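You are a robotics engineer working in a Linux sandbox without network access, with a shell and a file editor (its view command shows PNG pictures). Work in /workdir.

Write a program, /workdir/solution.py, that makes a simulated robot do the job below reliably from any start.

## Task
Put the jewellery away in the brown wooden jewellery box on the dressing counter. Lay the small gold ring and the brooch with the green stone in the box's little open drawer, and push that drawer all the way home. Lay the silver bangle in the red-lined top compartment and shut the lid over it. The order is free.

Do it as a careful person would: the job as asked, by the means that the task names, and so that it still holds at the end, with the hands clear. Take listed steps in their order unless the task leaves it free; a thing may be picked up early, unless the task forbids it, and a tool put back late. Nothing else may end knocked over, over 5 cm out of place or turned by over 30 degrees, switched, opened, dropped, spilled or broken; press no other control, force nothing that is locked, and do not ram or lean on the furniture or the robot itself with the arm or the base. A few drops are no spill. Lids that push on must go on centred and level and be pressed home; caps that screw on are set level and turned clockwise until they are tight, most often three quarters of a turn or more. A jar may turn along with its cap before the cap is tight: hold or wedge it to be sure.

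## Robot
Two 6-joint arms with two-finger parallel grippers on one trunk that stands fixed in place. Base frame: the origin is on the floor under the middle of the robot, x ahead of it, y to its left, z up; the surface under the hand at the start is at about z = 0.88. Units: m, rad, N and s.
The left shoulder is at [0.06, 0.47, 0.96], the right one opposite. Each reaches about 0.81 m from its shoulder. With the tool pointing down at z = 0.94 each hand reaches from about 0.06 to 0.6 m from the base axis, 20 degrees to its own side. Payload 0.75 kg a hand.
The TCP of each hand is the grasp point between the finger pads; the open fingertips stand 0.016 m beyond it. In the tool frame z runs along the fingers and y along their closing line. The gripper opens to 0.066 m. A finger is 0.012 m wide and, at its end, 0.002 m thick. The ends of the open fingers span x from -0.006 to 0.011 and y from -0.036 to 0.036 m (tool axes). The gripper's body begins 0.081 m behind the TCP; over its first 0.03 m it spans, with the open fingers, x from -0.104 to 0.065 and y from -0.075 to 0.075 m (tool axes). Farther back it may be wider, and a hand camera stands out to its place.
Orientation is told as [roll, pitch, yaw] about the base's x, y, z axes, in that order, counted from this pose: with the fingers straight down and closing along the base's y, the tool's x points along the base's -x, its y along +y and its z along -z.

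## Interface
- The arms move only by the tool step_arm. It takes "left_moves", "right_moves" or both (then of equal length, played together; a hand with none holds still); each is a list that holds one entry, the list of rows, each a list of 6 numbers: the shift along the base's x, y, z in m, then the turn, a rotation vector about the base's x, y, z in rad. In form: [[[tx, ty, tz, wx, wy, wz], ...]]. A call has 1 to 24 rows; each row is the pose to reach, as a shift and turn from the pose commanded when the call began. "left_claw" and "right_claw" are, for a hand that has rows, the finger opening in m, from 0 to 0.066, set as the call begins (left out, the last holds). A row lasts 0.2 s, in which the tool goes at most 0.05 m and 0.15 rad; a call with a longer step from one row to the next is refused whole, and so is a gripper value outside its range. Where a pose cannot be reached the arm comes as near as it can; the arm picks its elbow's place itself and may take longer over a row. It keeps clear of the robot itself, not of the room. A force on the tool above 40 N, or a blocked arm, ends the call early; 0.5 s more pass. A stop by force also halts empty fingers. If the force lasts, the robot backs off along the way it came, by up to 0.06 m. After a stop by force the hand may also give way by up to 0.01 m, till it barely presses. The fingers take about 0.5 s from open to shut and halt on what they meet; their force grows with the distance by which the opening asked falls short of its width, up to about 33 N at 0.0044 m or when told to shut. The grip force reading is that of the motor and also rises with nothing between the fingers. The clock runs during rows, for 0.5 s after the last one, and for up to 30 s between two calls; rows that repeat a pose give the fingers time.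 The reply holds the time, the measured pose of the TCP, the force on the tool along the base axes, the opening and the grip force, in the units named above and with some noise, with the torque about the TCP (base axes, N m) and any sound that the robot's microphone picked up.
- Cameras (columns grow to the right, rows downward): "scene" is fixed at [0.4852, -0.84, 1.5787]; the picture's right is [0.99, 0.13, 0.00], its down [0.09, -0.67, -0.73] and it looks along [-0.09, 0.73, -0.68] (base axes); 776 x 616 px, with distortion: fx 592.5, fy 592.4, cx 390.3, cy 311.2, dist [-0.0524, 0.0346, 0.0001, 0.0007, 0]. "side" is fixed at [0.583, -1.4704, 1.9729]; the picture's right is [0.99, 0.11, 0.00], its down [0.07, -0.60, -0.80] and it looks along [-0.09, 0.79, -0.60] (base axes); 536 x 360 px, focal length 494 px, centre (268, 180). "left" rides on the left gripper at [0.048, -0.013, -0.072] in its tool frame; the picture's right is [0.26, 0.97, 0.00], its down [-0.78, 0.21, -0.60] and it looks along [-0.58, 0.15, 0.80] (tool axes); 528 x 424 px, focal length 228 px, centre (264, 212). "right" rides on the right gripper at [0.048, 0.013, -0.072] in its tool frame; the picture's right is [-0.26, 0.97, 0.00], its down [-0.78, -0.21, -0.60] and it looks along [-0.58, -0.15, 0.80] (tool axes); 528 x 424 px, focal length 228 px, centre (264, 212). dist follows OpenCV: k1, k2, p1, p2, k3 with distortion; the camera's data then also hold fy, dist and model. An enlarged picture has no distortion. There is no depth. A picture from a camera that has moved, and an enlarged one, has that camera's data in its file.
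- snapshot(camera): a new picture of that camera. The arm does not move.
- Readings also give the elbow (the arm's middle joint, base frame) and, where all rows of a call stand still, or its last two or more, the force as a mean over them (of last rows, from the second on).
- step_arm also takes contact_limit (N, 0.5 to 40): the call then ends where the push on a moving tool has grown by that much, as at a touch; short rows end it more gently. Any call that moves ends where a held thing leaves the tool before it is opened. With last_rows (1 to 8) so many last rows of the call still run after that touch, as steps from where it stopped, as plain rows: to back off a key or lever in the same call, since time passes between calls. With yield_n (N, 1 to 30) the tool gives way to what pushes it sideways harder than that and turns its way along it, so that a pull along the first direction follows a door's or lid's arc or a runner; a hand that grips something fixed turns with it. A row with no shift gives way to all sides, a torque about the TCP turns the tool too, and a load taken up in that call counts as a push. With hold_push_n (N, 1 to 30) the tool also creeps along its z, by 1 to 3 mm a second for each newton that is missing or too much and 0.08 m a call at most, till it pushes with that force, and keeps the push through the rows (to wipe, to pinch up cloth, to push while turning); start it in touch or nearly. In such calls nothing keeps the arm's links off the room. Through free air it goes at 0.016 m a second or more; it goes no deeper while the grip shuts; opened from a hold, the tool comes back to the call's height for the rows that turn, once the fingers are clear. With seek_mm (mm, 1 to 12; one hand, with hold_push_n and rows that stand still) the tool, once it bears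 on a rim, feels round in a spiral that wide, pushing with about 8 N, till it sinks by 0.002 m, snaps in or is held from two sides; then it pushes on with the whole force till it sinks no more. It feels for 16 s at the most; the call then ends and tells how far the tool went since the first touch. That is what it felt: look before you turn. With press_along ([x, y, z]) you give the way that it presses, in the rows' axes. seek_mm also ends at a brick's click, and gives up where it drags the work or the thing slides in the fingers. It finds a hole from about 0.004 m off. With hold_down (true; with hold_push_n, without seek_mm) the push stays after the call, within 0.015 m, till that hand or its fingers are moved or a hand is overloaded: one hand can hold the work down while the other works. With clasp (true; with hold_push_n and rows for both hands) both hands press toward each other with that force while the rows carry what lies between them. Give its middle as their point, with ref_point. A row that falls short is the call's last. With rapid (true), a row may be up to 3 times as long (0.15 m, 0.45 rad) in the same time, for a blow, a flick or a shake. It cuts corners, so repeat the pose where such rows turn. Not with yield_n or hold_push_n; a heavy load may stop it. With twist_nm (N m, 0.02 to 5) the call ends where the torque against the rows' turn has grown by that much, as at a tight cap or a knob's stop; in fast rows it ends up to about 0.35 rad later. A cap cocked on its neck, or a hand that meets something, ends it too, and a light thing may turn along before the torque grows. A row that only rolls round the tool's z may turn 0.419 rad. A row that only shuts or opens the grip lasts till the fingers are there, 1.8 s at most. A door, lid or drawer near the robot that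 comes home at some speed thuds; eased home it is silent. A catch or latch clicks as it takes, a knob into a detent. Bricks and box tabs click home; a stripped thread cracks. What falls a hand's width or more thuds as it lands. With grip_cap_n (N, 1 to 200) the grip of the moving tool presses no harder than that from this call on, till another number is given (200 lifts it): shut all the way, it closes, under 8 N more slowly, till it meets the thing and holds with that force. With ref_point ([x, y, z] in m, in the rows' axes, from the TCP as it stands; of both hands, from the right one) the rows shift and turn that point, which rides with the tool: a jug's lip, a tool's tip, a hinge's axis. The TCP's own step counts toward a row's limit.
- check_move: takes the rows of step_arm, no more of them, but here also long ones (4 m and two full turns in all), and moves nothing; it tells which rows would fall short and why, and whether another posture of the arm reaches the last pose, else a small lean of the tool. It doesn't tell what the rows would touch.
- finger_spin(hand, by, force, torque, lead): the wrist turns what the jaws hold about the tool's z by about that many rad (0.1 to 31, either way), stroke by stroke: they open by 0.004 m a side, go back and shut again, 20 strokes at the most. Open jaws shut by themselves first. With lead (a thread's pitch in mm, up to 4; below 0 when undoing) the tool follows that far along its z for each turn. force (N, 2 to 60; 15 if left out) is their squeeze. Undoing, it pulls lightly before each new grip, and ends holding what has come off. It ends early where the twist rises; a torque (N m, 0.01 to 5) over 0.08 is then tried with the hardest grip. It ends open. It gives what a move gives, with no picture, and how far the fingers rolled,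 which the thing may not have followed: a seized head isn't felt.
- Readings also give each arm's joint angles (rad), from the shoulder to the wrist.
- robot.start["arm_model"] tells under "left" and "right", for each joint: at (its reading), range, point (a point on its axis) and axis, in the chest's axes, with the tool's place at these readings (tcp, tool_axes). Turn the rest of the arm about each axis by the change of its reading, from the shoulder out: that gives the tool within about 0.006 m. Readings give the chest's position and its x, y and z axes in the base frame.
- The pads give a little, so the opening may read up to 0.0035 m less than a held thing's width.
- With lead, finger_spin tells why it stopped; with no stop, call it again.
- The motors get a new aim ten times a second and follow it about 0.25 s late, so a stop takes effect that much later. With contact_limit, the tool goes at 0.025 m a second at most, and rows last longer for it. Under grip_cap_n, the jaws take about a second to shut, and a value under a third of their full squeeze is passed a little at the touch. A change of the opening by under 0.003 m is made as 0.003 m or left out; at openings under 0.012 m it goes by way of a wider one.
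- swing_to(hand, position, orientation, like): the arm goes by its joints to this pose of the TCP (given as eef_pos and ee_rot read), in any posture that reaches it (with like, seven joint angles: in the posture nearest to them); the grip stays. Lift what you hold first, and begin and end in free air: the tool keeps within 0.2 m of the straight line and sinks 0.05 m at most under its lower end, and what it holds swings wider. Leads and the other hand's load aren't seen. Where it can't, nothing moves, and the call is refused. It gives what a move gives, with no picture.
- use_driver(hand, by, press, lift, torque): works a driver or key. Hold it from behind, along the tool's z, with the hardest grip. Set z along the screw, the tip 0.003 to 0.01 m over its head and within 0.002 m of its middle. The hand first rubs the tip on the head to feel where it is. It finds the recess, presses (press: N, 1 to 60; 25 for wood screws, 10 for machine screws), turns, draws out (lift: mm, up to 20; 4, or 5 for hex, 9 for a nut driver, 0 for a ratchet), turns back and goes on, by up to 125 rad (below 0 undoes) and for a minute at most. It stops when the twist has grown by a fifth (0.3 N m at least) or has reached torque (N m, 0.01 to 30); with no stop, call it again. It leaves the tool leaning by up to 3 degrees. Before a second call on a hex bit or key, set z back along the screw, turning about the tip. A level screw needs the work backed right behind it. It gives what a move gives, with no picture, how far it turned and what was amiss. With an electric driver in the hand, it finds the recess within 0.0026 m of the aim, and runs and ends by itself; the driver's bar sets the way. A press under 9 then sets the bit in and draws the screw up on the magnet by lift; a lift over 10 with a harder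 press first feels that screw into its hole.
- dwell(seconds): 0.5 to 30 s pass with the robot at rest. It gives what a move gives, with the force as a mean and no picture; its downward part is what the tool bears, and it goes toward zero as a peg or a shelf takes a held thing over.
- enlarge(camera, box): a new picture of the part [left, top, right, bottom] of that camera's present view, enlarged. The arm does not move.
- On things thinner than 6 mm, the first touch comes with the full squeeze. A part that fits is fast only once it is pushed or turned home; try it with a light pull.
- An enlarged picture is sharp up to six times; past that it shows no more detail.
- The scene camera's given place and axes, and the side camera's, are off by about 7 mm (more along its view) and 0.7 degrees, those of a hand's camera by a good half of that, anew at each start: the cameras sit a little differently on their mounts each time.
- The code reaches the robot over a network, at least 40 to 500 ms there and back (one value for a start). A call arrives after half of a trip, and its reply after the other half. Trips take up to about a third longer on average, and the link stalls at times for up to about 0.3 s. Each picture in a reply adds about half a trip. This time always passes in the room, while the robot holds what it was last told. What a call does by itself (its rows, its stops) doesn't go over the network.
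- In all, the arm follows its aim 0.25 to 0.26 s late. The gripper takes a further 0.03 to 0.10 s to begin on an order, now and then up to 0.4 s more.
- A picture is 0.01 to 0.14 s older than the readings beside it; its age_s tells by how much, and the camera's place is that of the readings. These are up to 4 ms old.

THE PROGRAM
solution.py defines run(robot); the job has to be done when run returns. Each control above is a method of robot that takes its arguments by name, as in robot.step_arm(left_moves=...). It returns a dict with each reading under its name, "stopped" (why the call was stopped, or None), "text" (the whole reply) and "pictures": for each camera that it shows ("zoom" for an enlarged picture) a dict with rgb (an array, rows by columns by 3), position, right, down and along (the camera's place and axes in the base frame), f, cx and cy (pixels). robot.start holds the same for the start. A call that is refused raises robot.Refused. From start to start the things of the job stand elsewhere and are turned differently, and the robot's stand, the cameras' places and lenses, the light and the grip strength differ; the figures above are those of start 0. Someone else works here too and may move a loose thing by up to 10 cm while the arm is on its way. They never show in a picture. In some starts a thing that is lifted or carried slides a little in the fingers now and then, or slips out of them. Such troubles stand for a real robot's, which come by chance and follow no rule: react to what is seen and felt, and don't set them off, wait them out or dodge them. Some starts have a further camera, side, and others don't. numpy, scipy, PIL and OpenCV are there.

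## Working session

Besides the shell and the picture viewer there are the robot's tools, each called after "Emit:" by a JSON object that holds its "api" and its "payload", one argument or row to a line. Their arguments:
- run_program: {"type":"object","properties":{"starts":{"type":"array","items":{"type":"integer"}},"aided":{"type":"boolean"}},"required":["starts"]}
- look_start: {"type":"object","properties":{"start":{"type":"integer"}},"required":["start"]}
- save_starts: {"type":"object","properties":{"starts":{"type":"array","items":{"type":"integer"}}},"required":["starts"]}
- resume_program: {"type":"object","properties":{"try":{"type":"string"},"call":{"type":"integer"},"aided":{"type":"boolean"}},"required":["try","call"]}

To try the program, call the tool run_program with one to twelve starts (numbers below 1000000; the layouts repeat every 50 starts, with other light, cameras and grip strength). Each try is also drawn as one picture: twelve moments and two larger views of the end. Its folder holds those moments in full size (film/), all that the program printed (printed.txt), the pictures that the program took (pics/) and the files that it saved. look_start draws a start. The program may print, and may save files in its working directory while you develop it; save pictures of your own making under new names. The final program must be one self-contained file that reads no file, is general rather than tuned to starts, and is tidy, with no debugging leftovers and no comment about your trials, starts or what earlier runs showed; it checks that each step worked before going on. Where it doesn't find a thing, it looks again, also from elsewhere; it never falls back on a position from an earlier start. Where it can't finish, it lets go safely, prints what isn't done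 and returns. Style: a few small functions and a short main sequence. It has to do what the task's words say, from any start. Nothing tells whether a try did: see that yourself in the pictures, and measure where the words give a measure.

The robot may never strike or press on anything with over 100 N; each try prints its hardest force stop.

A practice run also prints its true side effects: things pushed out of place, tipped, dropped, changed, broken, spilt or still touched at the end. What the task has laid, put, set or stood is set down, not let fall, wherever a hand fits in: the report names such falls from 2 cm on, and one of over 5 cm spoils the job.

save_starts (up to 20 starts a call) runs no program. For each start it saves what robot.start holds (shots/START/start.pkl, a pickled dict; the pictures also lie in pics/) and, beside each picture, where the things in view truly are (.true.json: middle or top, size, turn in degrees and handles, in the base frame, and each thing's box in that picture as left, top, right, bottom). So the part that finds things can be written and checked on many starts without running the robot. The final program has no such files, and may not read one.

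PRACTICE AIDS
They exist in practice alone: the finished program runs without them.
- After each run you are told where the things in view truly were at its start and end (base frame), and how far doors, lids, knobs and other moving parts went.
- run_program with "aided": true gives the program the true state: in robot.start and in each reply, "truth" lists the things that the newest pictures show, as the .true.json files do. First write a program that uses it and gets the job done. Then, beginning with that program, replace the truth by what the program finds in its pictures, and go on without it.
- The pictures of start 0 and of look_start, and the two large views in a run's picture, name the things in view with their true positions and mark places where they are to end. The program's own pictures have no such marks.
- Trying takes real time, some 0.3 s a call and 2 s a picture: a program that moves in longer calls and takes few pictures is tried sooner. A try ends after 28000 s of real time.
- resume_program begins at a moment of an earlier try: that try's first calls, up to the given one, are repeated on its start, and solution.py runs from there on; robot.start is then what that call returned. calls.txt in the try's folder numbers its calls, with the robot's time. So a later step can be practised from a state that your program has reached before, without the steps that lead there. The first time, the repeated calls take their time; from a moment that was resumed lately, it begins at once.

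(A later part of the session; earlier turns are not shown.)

```bash
cd /workdir
grep -E "cand|sight|TAKE|TROUBLE|height" runs/022_start14/trace.txt | sed -n '/^ 4[5-9]\|^ [5-9]/p' | cut -c1-130 | head -22;  grep -E "cand brooch|sight|TAKE|TROUBLE|height" runs/022_start0/trace.txt | sed -n '/^ [5-7]/p' | cut -c1-130|head -14; grep -E "cand brooch|sight|TAKE|TROUBLE|height" runs/022_start33/trace.txt | sed -n '/^ [5-6]/p' | cut -c1-130|head -6; ls runs/022_start{0,14,24,33}/st_*
```

```text
 62 101.5   cand brooch [(0.79, [256, -189, 882]), (0.12, [475, -132, 882])] T [ 259. -198.  883.]
 62 101.5   cand ring [(0.07, [471, -138, 882]), (0.06, [255, -195, 882])] T [ 528. -298.  887.]
 63 101.5   sight brooch [ 0.1 -0.1  0. ] [(0.8, [256, -189, 885])] T [ 259. -198.  883.] tilt 180 
 63 101.5   height 0.3 -> 0.1 moved [ 0.  -0.  -0.2]
 63 101.5   sight brooch [-0.2 -0.3  0. ] [(0.8, [256, -189, 885])] T [ 259. -198.  883.] tilt 180 
 63 101.5 TAKE right brooch [ 256.3 -189.1  882. ] 0.0 (yaw 180 roll 0 pitch 7)
 66 111.5   sight brooch [0.7 0.5 0. ] [(0.54, [257, -188, 885])] T [ 259. -198.  883.] tilt 180 
 66 111.5   height -5.0 -> -1.4 moved [1.  1.3 3.6]
 66 111.5   sight brooch [ 2.6 -0.4  0. ] [(0.53, [257, -187, 885])] T [ 259. -198.  883.] tilt 180 
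 68 112.8   sight brooch [-5.4  0.7  0. ] [(0.44, [252, -186, 885])] T [ 259. -198.  883.] tilt 180 
 68 112.8   height -1.7 -> -0.5 moved [0.3 0.4 1.3]
 68 112.8   sight brooch [-3.2  1.   0. ] [(0.46, [251, -186, 885])] T [ 259. -198.  883.] tilt 180 
 70 113.9   sight brooch None [(0.17, [254, -185, 885])] T [ 259. -198.  883.] tilt 180 
 70 113.9 TROUBLE in take the brooch is not where it was
 78 132.9   cand brooch [(0.8, [258, -187, 882]), (0.13, [352, -86, 958])] T [ 259. -198.  883.]
 78 132.9   cand ring [(0.08, [262, -182, 882])] T [ 528. -298.  887.]
 79 132.9   sight brooch [ 0.2 -0.2  0. ] [(0.8, [258, -187, 885])] T [ 259. -198.  883.] tilt 180 
 79 132.9   height 4.3 -> 2.1 moved [ 0.1 -0.9 -2.2]
 79 132.9   sight brooch [1.  0.1 0. ] [(0.8, [258, -188, 885])] T [ 259. -198.  883.] tilt 180 
 79 132.9 TAKE right brooch [ 257.6 -188.1  882. ] 0.0 (yaw 120 roll 0 pitch 7)
 82 140.3   sight brooch [-2.7  2.1  0. ] [(0.65, [255, -186, 885])] T [ 259. -198.  883.] tilt 180 
 82 140.3   height -2.0 -> -0.6 moved [0.3 0.3 1.4]
 64 113.8   cand brooch [(0.48, [373, -83, 891])] T [371. -81. 915.]
 65 113.8   sight brooch [-1.4  0.5  0. ] [(0.43, [372, -82, 894])] T [371. -81. 915.] tilt 0 
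 65 113.8   height 23.2 -> 7.9 moved [ -3.   -3.5 -15.3]
 65 113.8   sight brooch [1.5 7.3 0. ] [(0.93, [370, -99, 894])] T [371. -81. 915.] tilt 0 
 65 113.8 TAKE right brooch [369.5 -99.3 891. ] 0.0 (yaw -0 roll 0 pitch -22)
 68 119.3   sight brooch [19.  -4.4  0. ] [(0.64, [388, -104, 894])] T [371. -81. 915.] tilt 0 
 68 119.3   height 15.6 -> 2.1 moved [ -1.   -5.9 -13.5]
 68 119.3   sight brooch [ 4.  -0.9  0. ] [(0.98, [370, -105, 894])] T [371. -81. 915.] tilt 0 
 70 120.5   sight brooch [ 2.7 -2.5  0. ] [(0.9, [373, -107, 894])] T [371. -81. 915.] tilt 0 
 70 120.5   height 2.9 -> 0.6 moved [-0.4 -0.6 -2.4]
 70 120.5   sight brooch [ 2.4 -1.5  0. ] [(0.98, [369, -107, 894])] T [371. -81. 915.] tilt 0 
 66 122.6   cand brooch [] T [313. -24. 915.]
runs/022_start0/st_061.pkl
runs/022_start0/st_085.pkl
runs/022_start14/st_059.pkl
runs/022_start14/st_075.pkl
runs/022_start24/st_059.pkl
runs/022_start24/st_095.pkl
runs/022_start24/st_157.pkl
runs/022_start33/st_063.pkl
runs/022_start33/st_119.pkl
```

```bash
cd /workdir; ls; wc -l src/*.py; cat build.sh
```

```text
__pycache__
boxfit0.py
build.sh
data
data_runs.pk
data_shots.pk
det.py
det2.py
det3.py
det4.py
dev.py
devsol.py
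drops.py
dropsol.py
ds.py
ds2.py
dv.py
e1.py
e2.py
e3.py
e4.py
e5.py
e6.py
e7.py
e8.py
e9.py
ed.py
exp.py
kn.py
m.py
mont.py
o1.txt
o2.txt
pc.py
pics
resume.txt
runs
shots
sol.py
solution.py
src
src_v1
src_v2
src_v3
src_v4
src_v5
src_v6
src_v7
start0
summ.py
t1.py
t10.py
t11.py
t12.py
t13.py
t14.py
t15.py
t16.py
t17.py
t18.py
t19.py
t2.py
t20.py
t21.py
t22.py
t23.py
t24.py
t25.py
t26.py
t27.py
t28.py
t29.py
t3.py
t30.py
t31.py
t32.py
t33.py
t34.py
t35.py
t36.py
t37.py
t38.py
t39.py
t4.py
t40.py
t41.py
t42.py
t43.py
t44.py
t45.py
t46.py
t47.py
t48.py
t49.py
t5.py
t50.py
t51.py
t52.py
t53.py
t54.py
t55.py
t56.py
t57.py
t58.py
t59.py
t6.py
t60.py
t7.py
t8.py
t9.py
tracer.py
v
vis0.py
xlib.py
   52 src/10_head.py
   99 src/20_pictures.py
  245 src/30_box.py
  124 src/40_pieces.py
  299 src/50_arm.py
   63 src/60_room.py
  195 src/70_plan.py
  264 src/80_steps.py
  206 src/90_main.py
 1547 total
cat src/[0-9]*.py > sol.py
```

```bash
cd /workdir; cat src/10_head.py src/20_pictures.py src/30_box.py
```

```text
"""Put the jewellery away: ring and brooch into the drawer, bangle into the top, both shut.

The fixed camera finds the box, the pieces and the clutter. Each hand then learns where it truly is
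by fitting a model of the box to its own camera's pictures. Hand poses and paths are chosen by a
search for reach and clearance. A piece goes to the left hand by way of the counter where the right
one cannot reach into the box.

Poses are (p, R): the point between the fingertips and the tool's axes. The box's own frame has its
origin on the counter under its middle, x toward its front and z up.
"""
from contextlib import suppress
from copy import copy
from dataclasses import astuple, dataclass, replace
from functools import partial

import cv2
import numpy as np
from scipy import ndimage, signal
from scipy.spatial.transform import Rotation

COUNTER = 0.88
UP = np.array([0.0, 0.0, 1.0])


class Trouble(Exception):
    """A step did not work; the main sequence looks afresh and tries again."""


def turn(vector):
    """Rotation matrices of rotation vectors."""
    vector = np.asarray(vector, float)
    return Rotation.from_rotvec(vector.reshape(-1, 3)).as_matrix().reshape(vector.shape + (3,))


def about(axis, angle):
    """Rotation matrices about the x (0), y (1) or z (2) axis."""
    return turn(np.multiply.outer(angle, np.eye(3)[axis]))


def norm(vector):
    return np.linalg.norm(vector, axis=-1)


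def grid(*axes):
    """All combinations of the values, one to a row."""
    return np.stack(np.meshgrid(*axes, indexing="ij"), -1).reshape(-1, len(axes))


def circle(count):
    """Level unit vectors all round."""
    return about(2, np.arange(count) * 2 * np.pi / count)[:, :, 0]


# ---------------------------------------------------------------- pictures

@dataclass
class View:
    """A picture with its pinhole camera. Its layers are log brightness, log red/green, log green/blue."""
    layers: np.ndarray
    p: np.ndarray
    R: np.ndarray
    f: float
    centre: np.ndarray
    clear: np.ndarray

    def project(self, points):
        local = (points - self.p) @ self.R
        return self.centre + self.f * local[..., :2] / np.maximum(local[..., 2:], 1e-3)

    def rays(self, pixels):
        flat = (pixels - self.centre) / self.f
        return np.concatenate([flat, np.ones_like(flat[..., :1])], -1) @ self.R.T

    def sample(self, image, pixels, outside=0.0):
        """Values of an image at an array of pixels (rows, columns, 2)."""
        at = np.clip(pixels - 0.5, -9, 9999).astype(np.float32)
        return cv2.remap(image, at, None, cv2.INTER_LINEAR, borderValue=outside)

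    def frame(self, middle, radius):
        """The part of the picture that shows a level circle: left, top, right, bottom."""
        pixels = self.project(middle + radius * circle(8))
        return np.clip(np.r_[pixels.min(0), pixels.max(0)], 0, self.clear.shape[::-1] * 2).astype(int).tolist()

    def from_above(self, low, size, step):
        """The level plane through the corner low, indexed [x, y]: its layers and where it is seen."""
        cells = np.stack(np.meshgrid(*[np.arange(0, s, step) for s in size], [0.0], indexing="ij"), -1)
        pixels = self.project(low + cells[:, :, 0])
        shrink = self.f * step / norm(low + [size[0] / 2, size[1] / 2, 0] - self.p)
        layers = cv2.GaussianBlur(self.layers, (0, 0), max(0.35 * shrink, 0.3))
        return self.sample(layers, pixels), self.sample(self.clear, pixels) > 0.99


def whiteness(rgb):
    """The colour cast of a picture, from its bright parts that are not burnt out."""
    pixels = rgb[::3, ::3].reshape(-1, 3).astype(np.float32)
    pixels = pixels[(pixels.min(1) > 0.7 * pixels.max(1)) & (pixels.min(1) > 110) & (pixels.max(1) < 250)]
    return np.median(pixels / pixels.mean(1, keepdims=True), 0) if len(pixels) > 100 else np.ones(3, np.float32)


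def make_view(picture, white=None):
    rgb, f, cx, cy = (picture[key] for key in ("rgb", "f", "cx", "cy"))
    if picture.get("dist") is not None:
        given, wanted = (np.array([[f, 0, cx - 0.5], [0, fy, cy - 0.5], [0, 0, 1]]) for fy in (picture["fy"], f))
        rgb = cv2.undistort(rgb, given, np.array(picture["dist"]), None, wanted)
    white = whiteness(rgb) if white is None else white
    colour = cv2.GaussianBlur(rgb.astype(np.float32), (0, 0), 0.6) / white + 8
    logs = np.log(colour)
    layers = np.dstack([np.log(colour.mean(2)), logs[..., 0] - logs[..., 1], logs[..., 1] - logs[..., 2]])
    axes = Rotation.from_matrix(np.array([picture[key] for key in ("right", "down", "along")]).T).as_matrix()
    return View(layers, np.array(picture["position"], float), axes, f, np.array([cx, cy]),
                np.ones(rgb.shape[:2], np.float32))


def ramp(value, low, high):
    """0 at low, 1 at high."""
    return np.clip((value - low) / (high - low), 0, 1)


def strongest_steps(strength, offsets, reach):
    """For each row of edge strengths along a line: the place and height of its best peak near the middle."""
    rows = np.arange(len(strength))
    peak = np.clip((strength * np.exp(-0.5 * (offsets / reach) ** 2)).argmax(1), 1, len(offsets) - 2)
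    before, top, after = (strength[rows, peak + k] for k in (-1, 0, 1))
    part = np.clip(0.5 * (before - after) / np.minimum(before - 2 * top + after, -1e-9), -0.5, 0.5)
    return offsets[peak] + part * (offsets[1] - offsets[0]), top


def refine(state, spread, aim, find_edges, reaches):
    """Adjust a state so that model points fall on the edges found for them, as a Kalman update.

    aim(state, points) gives their pixels; find_edges(state, reach) gives the points, the edges' pixels
    and normals, and how many were looked for. Returns the state, its spread and the share that fit.
    """
    prior, firmness, count = state, np.linalg.inv(spread), len(state)
    for reach in reaches:
        points, pixels, normals, sought = find_edges(state, reach)
        if len(points) < 15:
            return prior, spread, 0.0
        noise = max(reach / 4, 0.8)
        for _ in range(3):
            miss = ((pixels - aim(state, points)) * normals).sum(1)
            slopes = np.array([(aim(state + 1e-5 * e, points) - aim(state, points)) for e in np.eye(count)])
            slopes = (slopes * normals).sum(2).T / 1e-5
            change = np.zeros(count)
            for width in (4, 2, 1, 1, 1):
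                weights = 1 / (1 + ((miss - slopes @ change) / (width * noise)) ** 2) ** 2 / (4 * noise) ** 2
                total = firmness + slopes.T @ (slopes * weights[:, None])
                change = np.linalg.solve(total, slopes.T @ (weights * miss) + firmness @ (prior - state))
            state = state + change
    return state, np.linalg.inv(total), (np.abs(miss - slopes @ change) < 1.5).sum() / sought


# ---------------------------------------------------------------- the box

WOOD, LINING = 1, 2
HINGE = np.array([-0.048, 0.0, 0.069])
DRAWER_FLOOR, TOP_FLOOR, LID_TOP, FRONT = 0.011, 0.039, 0.0775, 0.0485
DRAWER_OUT, KNOB, LID_UP = 0.06, 0.015, np.radians(85)
KNOB_END = np.array([FRONT + KNOB, 0, 0.02])
NARROWING = (20, 14, 9, 6, 4, 3)


@dataclass
class Box:
    """Where the box stands, how far its drawer is out and how far its lid is up."""
    x: float
    y: float
    yaw: float
    drawer: float = DRAWER_OUT
    lid: float = LID_UP

    @property
    def axes(self):
        return about(2, self.yaw)

    @property
    def covered(self):
        return self.lid < 0.1

    @property
    def state(self):
        return np.array(astuple(self))

    def within_stops(self):
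        return replace(self, drawer=np.clip(self.drawer, 0, DRAWER_OUT), lid=np.clip(self.lid, 0, LID_UP))

    def variants(self):
        """The box with its drawer and lid in other states."""
        return [replace(self, drawer=out, lid=lid) for out, lid in grid(np.linspace(0, DRAWER_OUT, 5), [0, LID_UP])]

    def world(self, local):
        return np.asarray(local) @ self.axes.T + [self.x, self.y, COUNTER]

    def local(self, points):
        return (points - np.array([self.x, self.y, COUNTER])) @ self.axes

    def parts(self):
        """Blocks as (middle, half size, axes, material): the two floors, the walls, the drawer, its knob, the lid."""
        def block(xs, ys, zs, material=WOOD, axes=np.eye(3), origin=0):
            low, high = np.array([xs, ys, zs]).T
            return self.world(origin + axes @ (low + high) / 2), (high - low) / 2, self.axes @ axes, material

        deep, wide, face, tray = (-0.048, 0.048), (-0.08, 0.08), FRONT + self.drawer, (-0.072, 0.072)
        return [block((-0.042, 0.042), (-0.074, 0.074), (0.03, TOP_FLOOR), LINING),
                block((0, face), tray, (0.007, DRAWER_FLOOR)),
                block(deep, wide, (0, 0.03)),
                block((-0.048, -0.042), wide, (0, 0.068)),
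                block((0.042, 0.048), wide, (0.03, 0.068)),
                block(deep, (-0.08, -0.074), (0, 0.068)),
                block(deep, (0.074, 0.08), (0, 0.068)),
                block((face - 0.004, face), tray, (0.007, 0.032)),
                block((0, face), (-0.072, -0.068), (0.007, 0.032)),
                block((0, face), (0.068, 0.072), (0.007, 0.032)),
                block((face, face + KNOB), (-0.004, 0.004), (0.016, 0.024)),
                block((0.0025, 0.1015), (-0.0795, 0.0795), (0.0005, 0.0085), WOOD, about(1, -self.lid), HINGE)]

    def cast(self, origin, rays):
        """Depth and material (0 for none) of what each ray meets first."""
        depth, materials = np.full(len(rays), np.inf), np.zeros(len(rays), int)
        for middle, half, axes, material in self.parts():
            start, pace = (origin - middle) @ axes, 1 / (rays @ axes + 1e-12)
            a, b = (-half - start) * pace, (half - start) * pace
            enter, leave = np.minimum(a, b).max(1), np.maximum(a, b).min(1)
            hit = (enter < leave) & (enter > 0) & (enter < depth)
            depth[hit], materials[hit] = enter[hit], material
        return depth, materials

    def height_under(self, point):
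        """The height over the counter of the topmost surface at a place."""
        return max(0.3 - self.cast(np.r_[point[:2], COUNTER + 0.3], -UP[None])[0][0], 0.0)

    def distance(self, points):
        """Signed distance of points from the box. Where pieces may lie, it is taken to be somewhat lower."""
        blocks = self.parts()[2:]
        if self.covered:
            blocks[-1] = self.world([0.0028, 0, 0.035]), np.array([0.0508, 0.08, 0.035]), self.axes, WOOD
        flat, best = points.reshape(-1, 3), np.full(points.size // 3, np.inf)
        near = norm(flat - self.world([0.02, 0, 0.06])) < 0.25
        close = flat[near].astype(np.float32)
        for middle, half, axes, _ in blocks:
            x, y, z = (np.abs((close - np.float32(middle)) @ np.float32(axes)) - np.float32(half)).T
            outside = np.sqrt(np.maximum(x, 0) ** 2 + np.maximum(y, 0) ** 2 + np.maximum(z, 0) ** 2)
            best[near] = np.minimum(best[near], outside + np.minimum(np.maximum(np.maximum(x, y), z), 0))
        return np.minimum(best, 0.1).reshape(points.shape[:-1])

    def outline(self, view):
        """Points where wood borders on something else in a view: the points, outward normals, parts."""
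        points, ways, owners = [], [], []
        for number, (middle, half, axes, _) in enumerate(self.parts()):
            for k in np.flatnonzero(half > 0.0035):
                ends = [[-h, h] for h in half]
                ends[k] = np.linspace(-half[k], half[k], max(int(half[k] / 0.0015), 7))[1:-1]
                points.append(middle + grid(*ends) @ axes.T)
                ways.append(np.tile(axes[:, k], (len(points[-1]), 1)))
                owners.append(np.full(len(points[-1]), number))
        points, ways, owners = (np.concatenate(a) for a in (points, ways, owners))
        pixels, depth = view.project(points), (points - view.p) @ view.R[:, 2]
        normals = (view.project(points + 1e-4 * ways) - pixels)[:, ::-1] * [1, -1]
        normals /= norm(normals)[:, None] + 1e-12
        (near_a, a), (near_b, b) = (self.cast(view.p, view.rays(pixels + s * normals)) for s in (0.03, -0.03))
        keep = ((a == WOOD) != (b == WOOD)) & (np.abs(np.minimum(near_a, near_b) - depth) < 0.001)
        return points[keep], (normals * np.where(a == WOOD, -1, 1)[:, None])[keep], owners[keep]


def wood_and_lining(view):
    _, red, yellow = np.moveaxis(view.layers, 2, 0)
    lining = ramp(red - 1.5 * yellow, 0.2, 0.45) * ramp(view.layers[..., 0], 4.9, 4.7)
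    return ramp(yellow, 0.08, 0.3) * ramp(red, 0.05, 0.18) * (1 - lining), lining


def box_edges(view, box, wood, reach):
    """Search across the box's outline for the wood's edge: points, their parts, pixels, normals, number sought."""
    points, normals, owners = box.outline(view)
    if not len(points):
        return points, owners, normals, normals, 1
    offsets = np.arange(-reach - 2, reach + 2.1, 0.5)
    pixels = view.project(points)
    lines = pixels[:, None] + offsets[:, None] * normals[:, None]
    clear = view.sample(view.clear, lines) > 0.99
    strength = -ndimage.gaussian_filter1d(view.sample(wood, lines), 2, order=1, axis=1)
    if reach < 7:
        slope = ndimage.gaussian_filter1d(view.sample(np.exp(view.layers[..., 0]), lines), 1.5, order=1, axis=1)
        strength = np.where(ndimage.maximum_filter1d(strength, 5, axis=1) > 0.02, strength + np.abs(slope) / 60, 0)
    shift, height = strongest_steps(strength * clear, offsets, reach)
    sought = clear[:, len(offsets) // 2]
    good = sought & (height > 0.035)
    return points[good], owners[good], (pixels + shift[:, None] * normals)[good], normals[good], max(sought.sum(), 1)


def match_box(view, box, wood, lining, reach):
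    """Slide the box's picture over a view by up to reach pixels: the best score and that shift."""
    corners = view.project(np.array([m + (grid(*[[-1, 1]] * 3) * h) @ a.T for m, h, a, _ in box.parts()]))
    limit = np.array(wood.shape[::-1])
    low, high = np.clip(corners.min((0, 1)), -20, limit), np.clip(corners.max((0, 1)), 0, limit + 20)
    step = max((high - low).max() / 45, 1.0)
    count = int(reach / step) + 1
    xs, ys = (np.arange(low[k] - (count + 4) * step, high[k] + (count + 4) * step, step) for k in (0, 1))
    pixels = np.dstack(np.meshgrid(xs, ys))
    inner = pixels[count:-count, count:-count]
    material = box.cast(view.p, view.rays(inner.reshape(-1, 2)))[1].reshape(inner.shape[:2])
    rim = ndimage.binary_dilation(material > 0, iterations=3) & (material == 0)
    score = 0
    for image, kind in ((wood, WOOD), (lining, LINING)):
        seen = view.sample(cv2.GaussianBlur((image - 0.3) * view.clear, (0, 0), step / 2), pixels)
        pattern = np.where(material == kind, 1.0, np.where((material > 0) | rim, -0.5, 0.0))
        score = score + cv2.matchTemplate(seen, pattern.astype(np.float32), cv2.TM_CCORR)
    row, column = np.unravel_index(score.argmax(), score.shape)
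    return score.max() / max((material > 0).sum(), 1), (np.array([column, row]) - count) * step


def overlap(box, view):
    """How well the box's wood and lining agree with the colours in a view, 0 to 1."""
    left, top, right, bottom = view.frame(box.world([0.02, 0, 0.07]), 0.15)
    pixels = np.dstack(np.meshgrid(np.linspace(left, right, 80), np.linspace(top, bottom, 80)))
    material = box.cast(view.p, view.rays(pixels.reshape(-1, 2)))[1].reshape(80, 80)
    seen = ramp(np.array([view.sample(image, pixels) for image in wood_and_lining(view)]), 0.05, 0.3)
    due, clear = np.array([material == WOOD, material == LINING]), view.sample(view.clear, pixels)
    return (np.minimum(seen, due) * clear).sum() / max((np.maximum(seen, due) * clear).sum(), 1)


def slide(view, box, shift):
    """The box moved over the counter so that its picture shifts by so many pixels."""
    middle = box.world([0, 0, 0.05])
    ray = view.rays(view.project(middle) + shift)
    x, y, _ = view.p + ray * (middle[2] - view.p[2]) / ray[2]
    return replace(box, x=x, y=y)


def search_box(view, like, swing):
    """The rough pose of the box anywhere in a view: turned by up to swing against like, with its drawer and lid."""
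    wood, lining = wood_and_lining(view)
    low, step = np.array([0.12, -0.6, COUNTER + 0.05]), 0.005
    above = replace(view, layers=np.dstack([wood, lining, wood]).astype(np.float32)).from_above(low, (0.5, 1.2), step)[0]
    heat = cv2.GaussianBlur(above[..., 0] + 3 * above[..., 1], (0, 0), 8)
    peaks = np.argwhere((heat == ndimage.maximum_filter(heat, 21)) & (heat > 0.5 * heat.max()))
    best = (-1, like)
    for cell in sorted(peaks, key=lambda c: -heat[tuple(c)])[:3]:
        x, y = low[:2] + cell * step
        for yaw in like.yaw + np.linspace(-swing, swing, 2 * int(swing / 0.2) + 1):
            box = replace(like, x=x, y=y, yaw=yaw)
            score, shift = match_box(view, box, wood, lining, 0.07 * view.f / norm(box.world(0 * UP) - view.p))
            if score > best[0]:
                best = (score, slide(view, box, shift))
    return best[1]


def fit_outline(unpack, state, spread, reaches):
    """Fit a state, of which unpack makes a box and a view, to the box's outline in that view.

    The longest reaches slide the box's whole picture. Returns what refine does; wrong colours lessen the share.
    """
    wood, lining = wood_and_lining(unpack(state)[1])

    def find_edges(state, reach):
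        box, view = unpack(state)
        if reach > 30:
            points, _, owners = box.outline(view)
            pixels = view.project(points) + match_box(view, box, wood, lining, reach)[1]
            edges = pixels, np.eye(2)[np.arange(len(points)) % 2], len(points)
        else:
            points, owners, *edges = box_edges(view, box, wood, reach)
        middles, _, axes, _ = map(np.array, zip(*box.parts()))
        return np.c_[np.einsum("ni,nij->nj", points - middles[owners], axes[owners]), owners], *edges

    def aim(state, points):
        box, view = unpack(state)
        middles, _, axes, _ = map(np.array, zip(*box.parts()))
        owners = points[:, 3].astype(int)
        return view.project(middles[owners] + np.einsum("nij,nj->ni", axes[owners], points[:, :3]))

    state, spread, share = refine(state, spread, aim, find_edges, reaches)
    return state, spread, share * ramp(overlap(*unpack(state)), 0.1, 0.55)


def fit_box(view, box):
    """Fit the box to a fixed camera's view, which may be a little off itself. Also gives the share that fits."""
    anchor = box.world([0, 0, 0.05])

    def unpack(state):
        swing = turn(state[5:8])
        return Box(*state[:5]), replace(view, R=swing @ view.R, p=anchor + (1 + state[8]) * swing @ (view.p - anchor))

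    spread = np.diag(np.array([0.02, 0.02, 0.2, 0.002, 0.02, 0.008, 0.008, 1e-4, 0.008]) ** 2)
    state, _, share = fit_outline(unpack, np.r_[box.state, 0, 0, 0, 0], spread, NARROWING)
    return Box(*state[:5]).within_stops(), share


def drawer_by_knob(view, box):
    """How far a drawer that is nearly home stands out, as told by the end of its brass knob."""
    outs = np.arange(-0.006, 0.016, 0.00025)
    spots = box.world(KNOB_END + grid(outs, np.linspace(-0.0025, 0.0025, 4), [0])).reshape(len(outs), -1, 3)
    light, red, yellow = np.moveaxis(view.sample(view.layers, view.project(spots)), 2, 0)
    brass = (np.exp(light) * (red + yellow)).mean(1)
    end = outs[ndimage.gaussian_filter1d(brass, 3, order=1, mode="nearest").argmin()]
    ahead, *others = box.local(view.p) - KNOB_END
    return end - 0.004 * abs(ahead) / norm(others)
```

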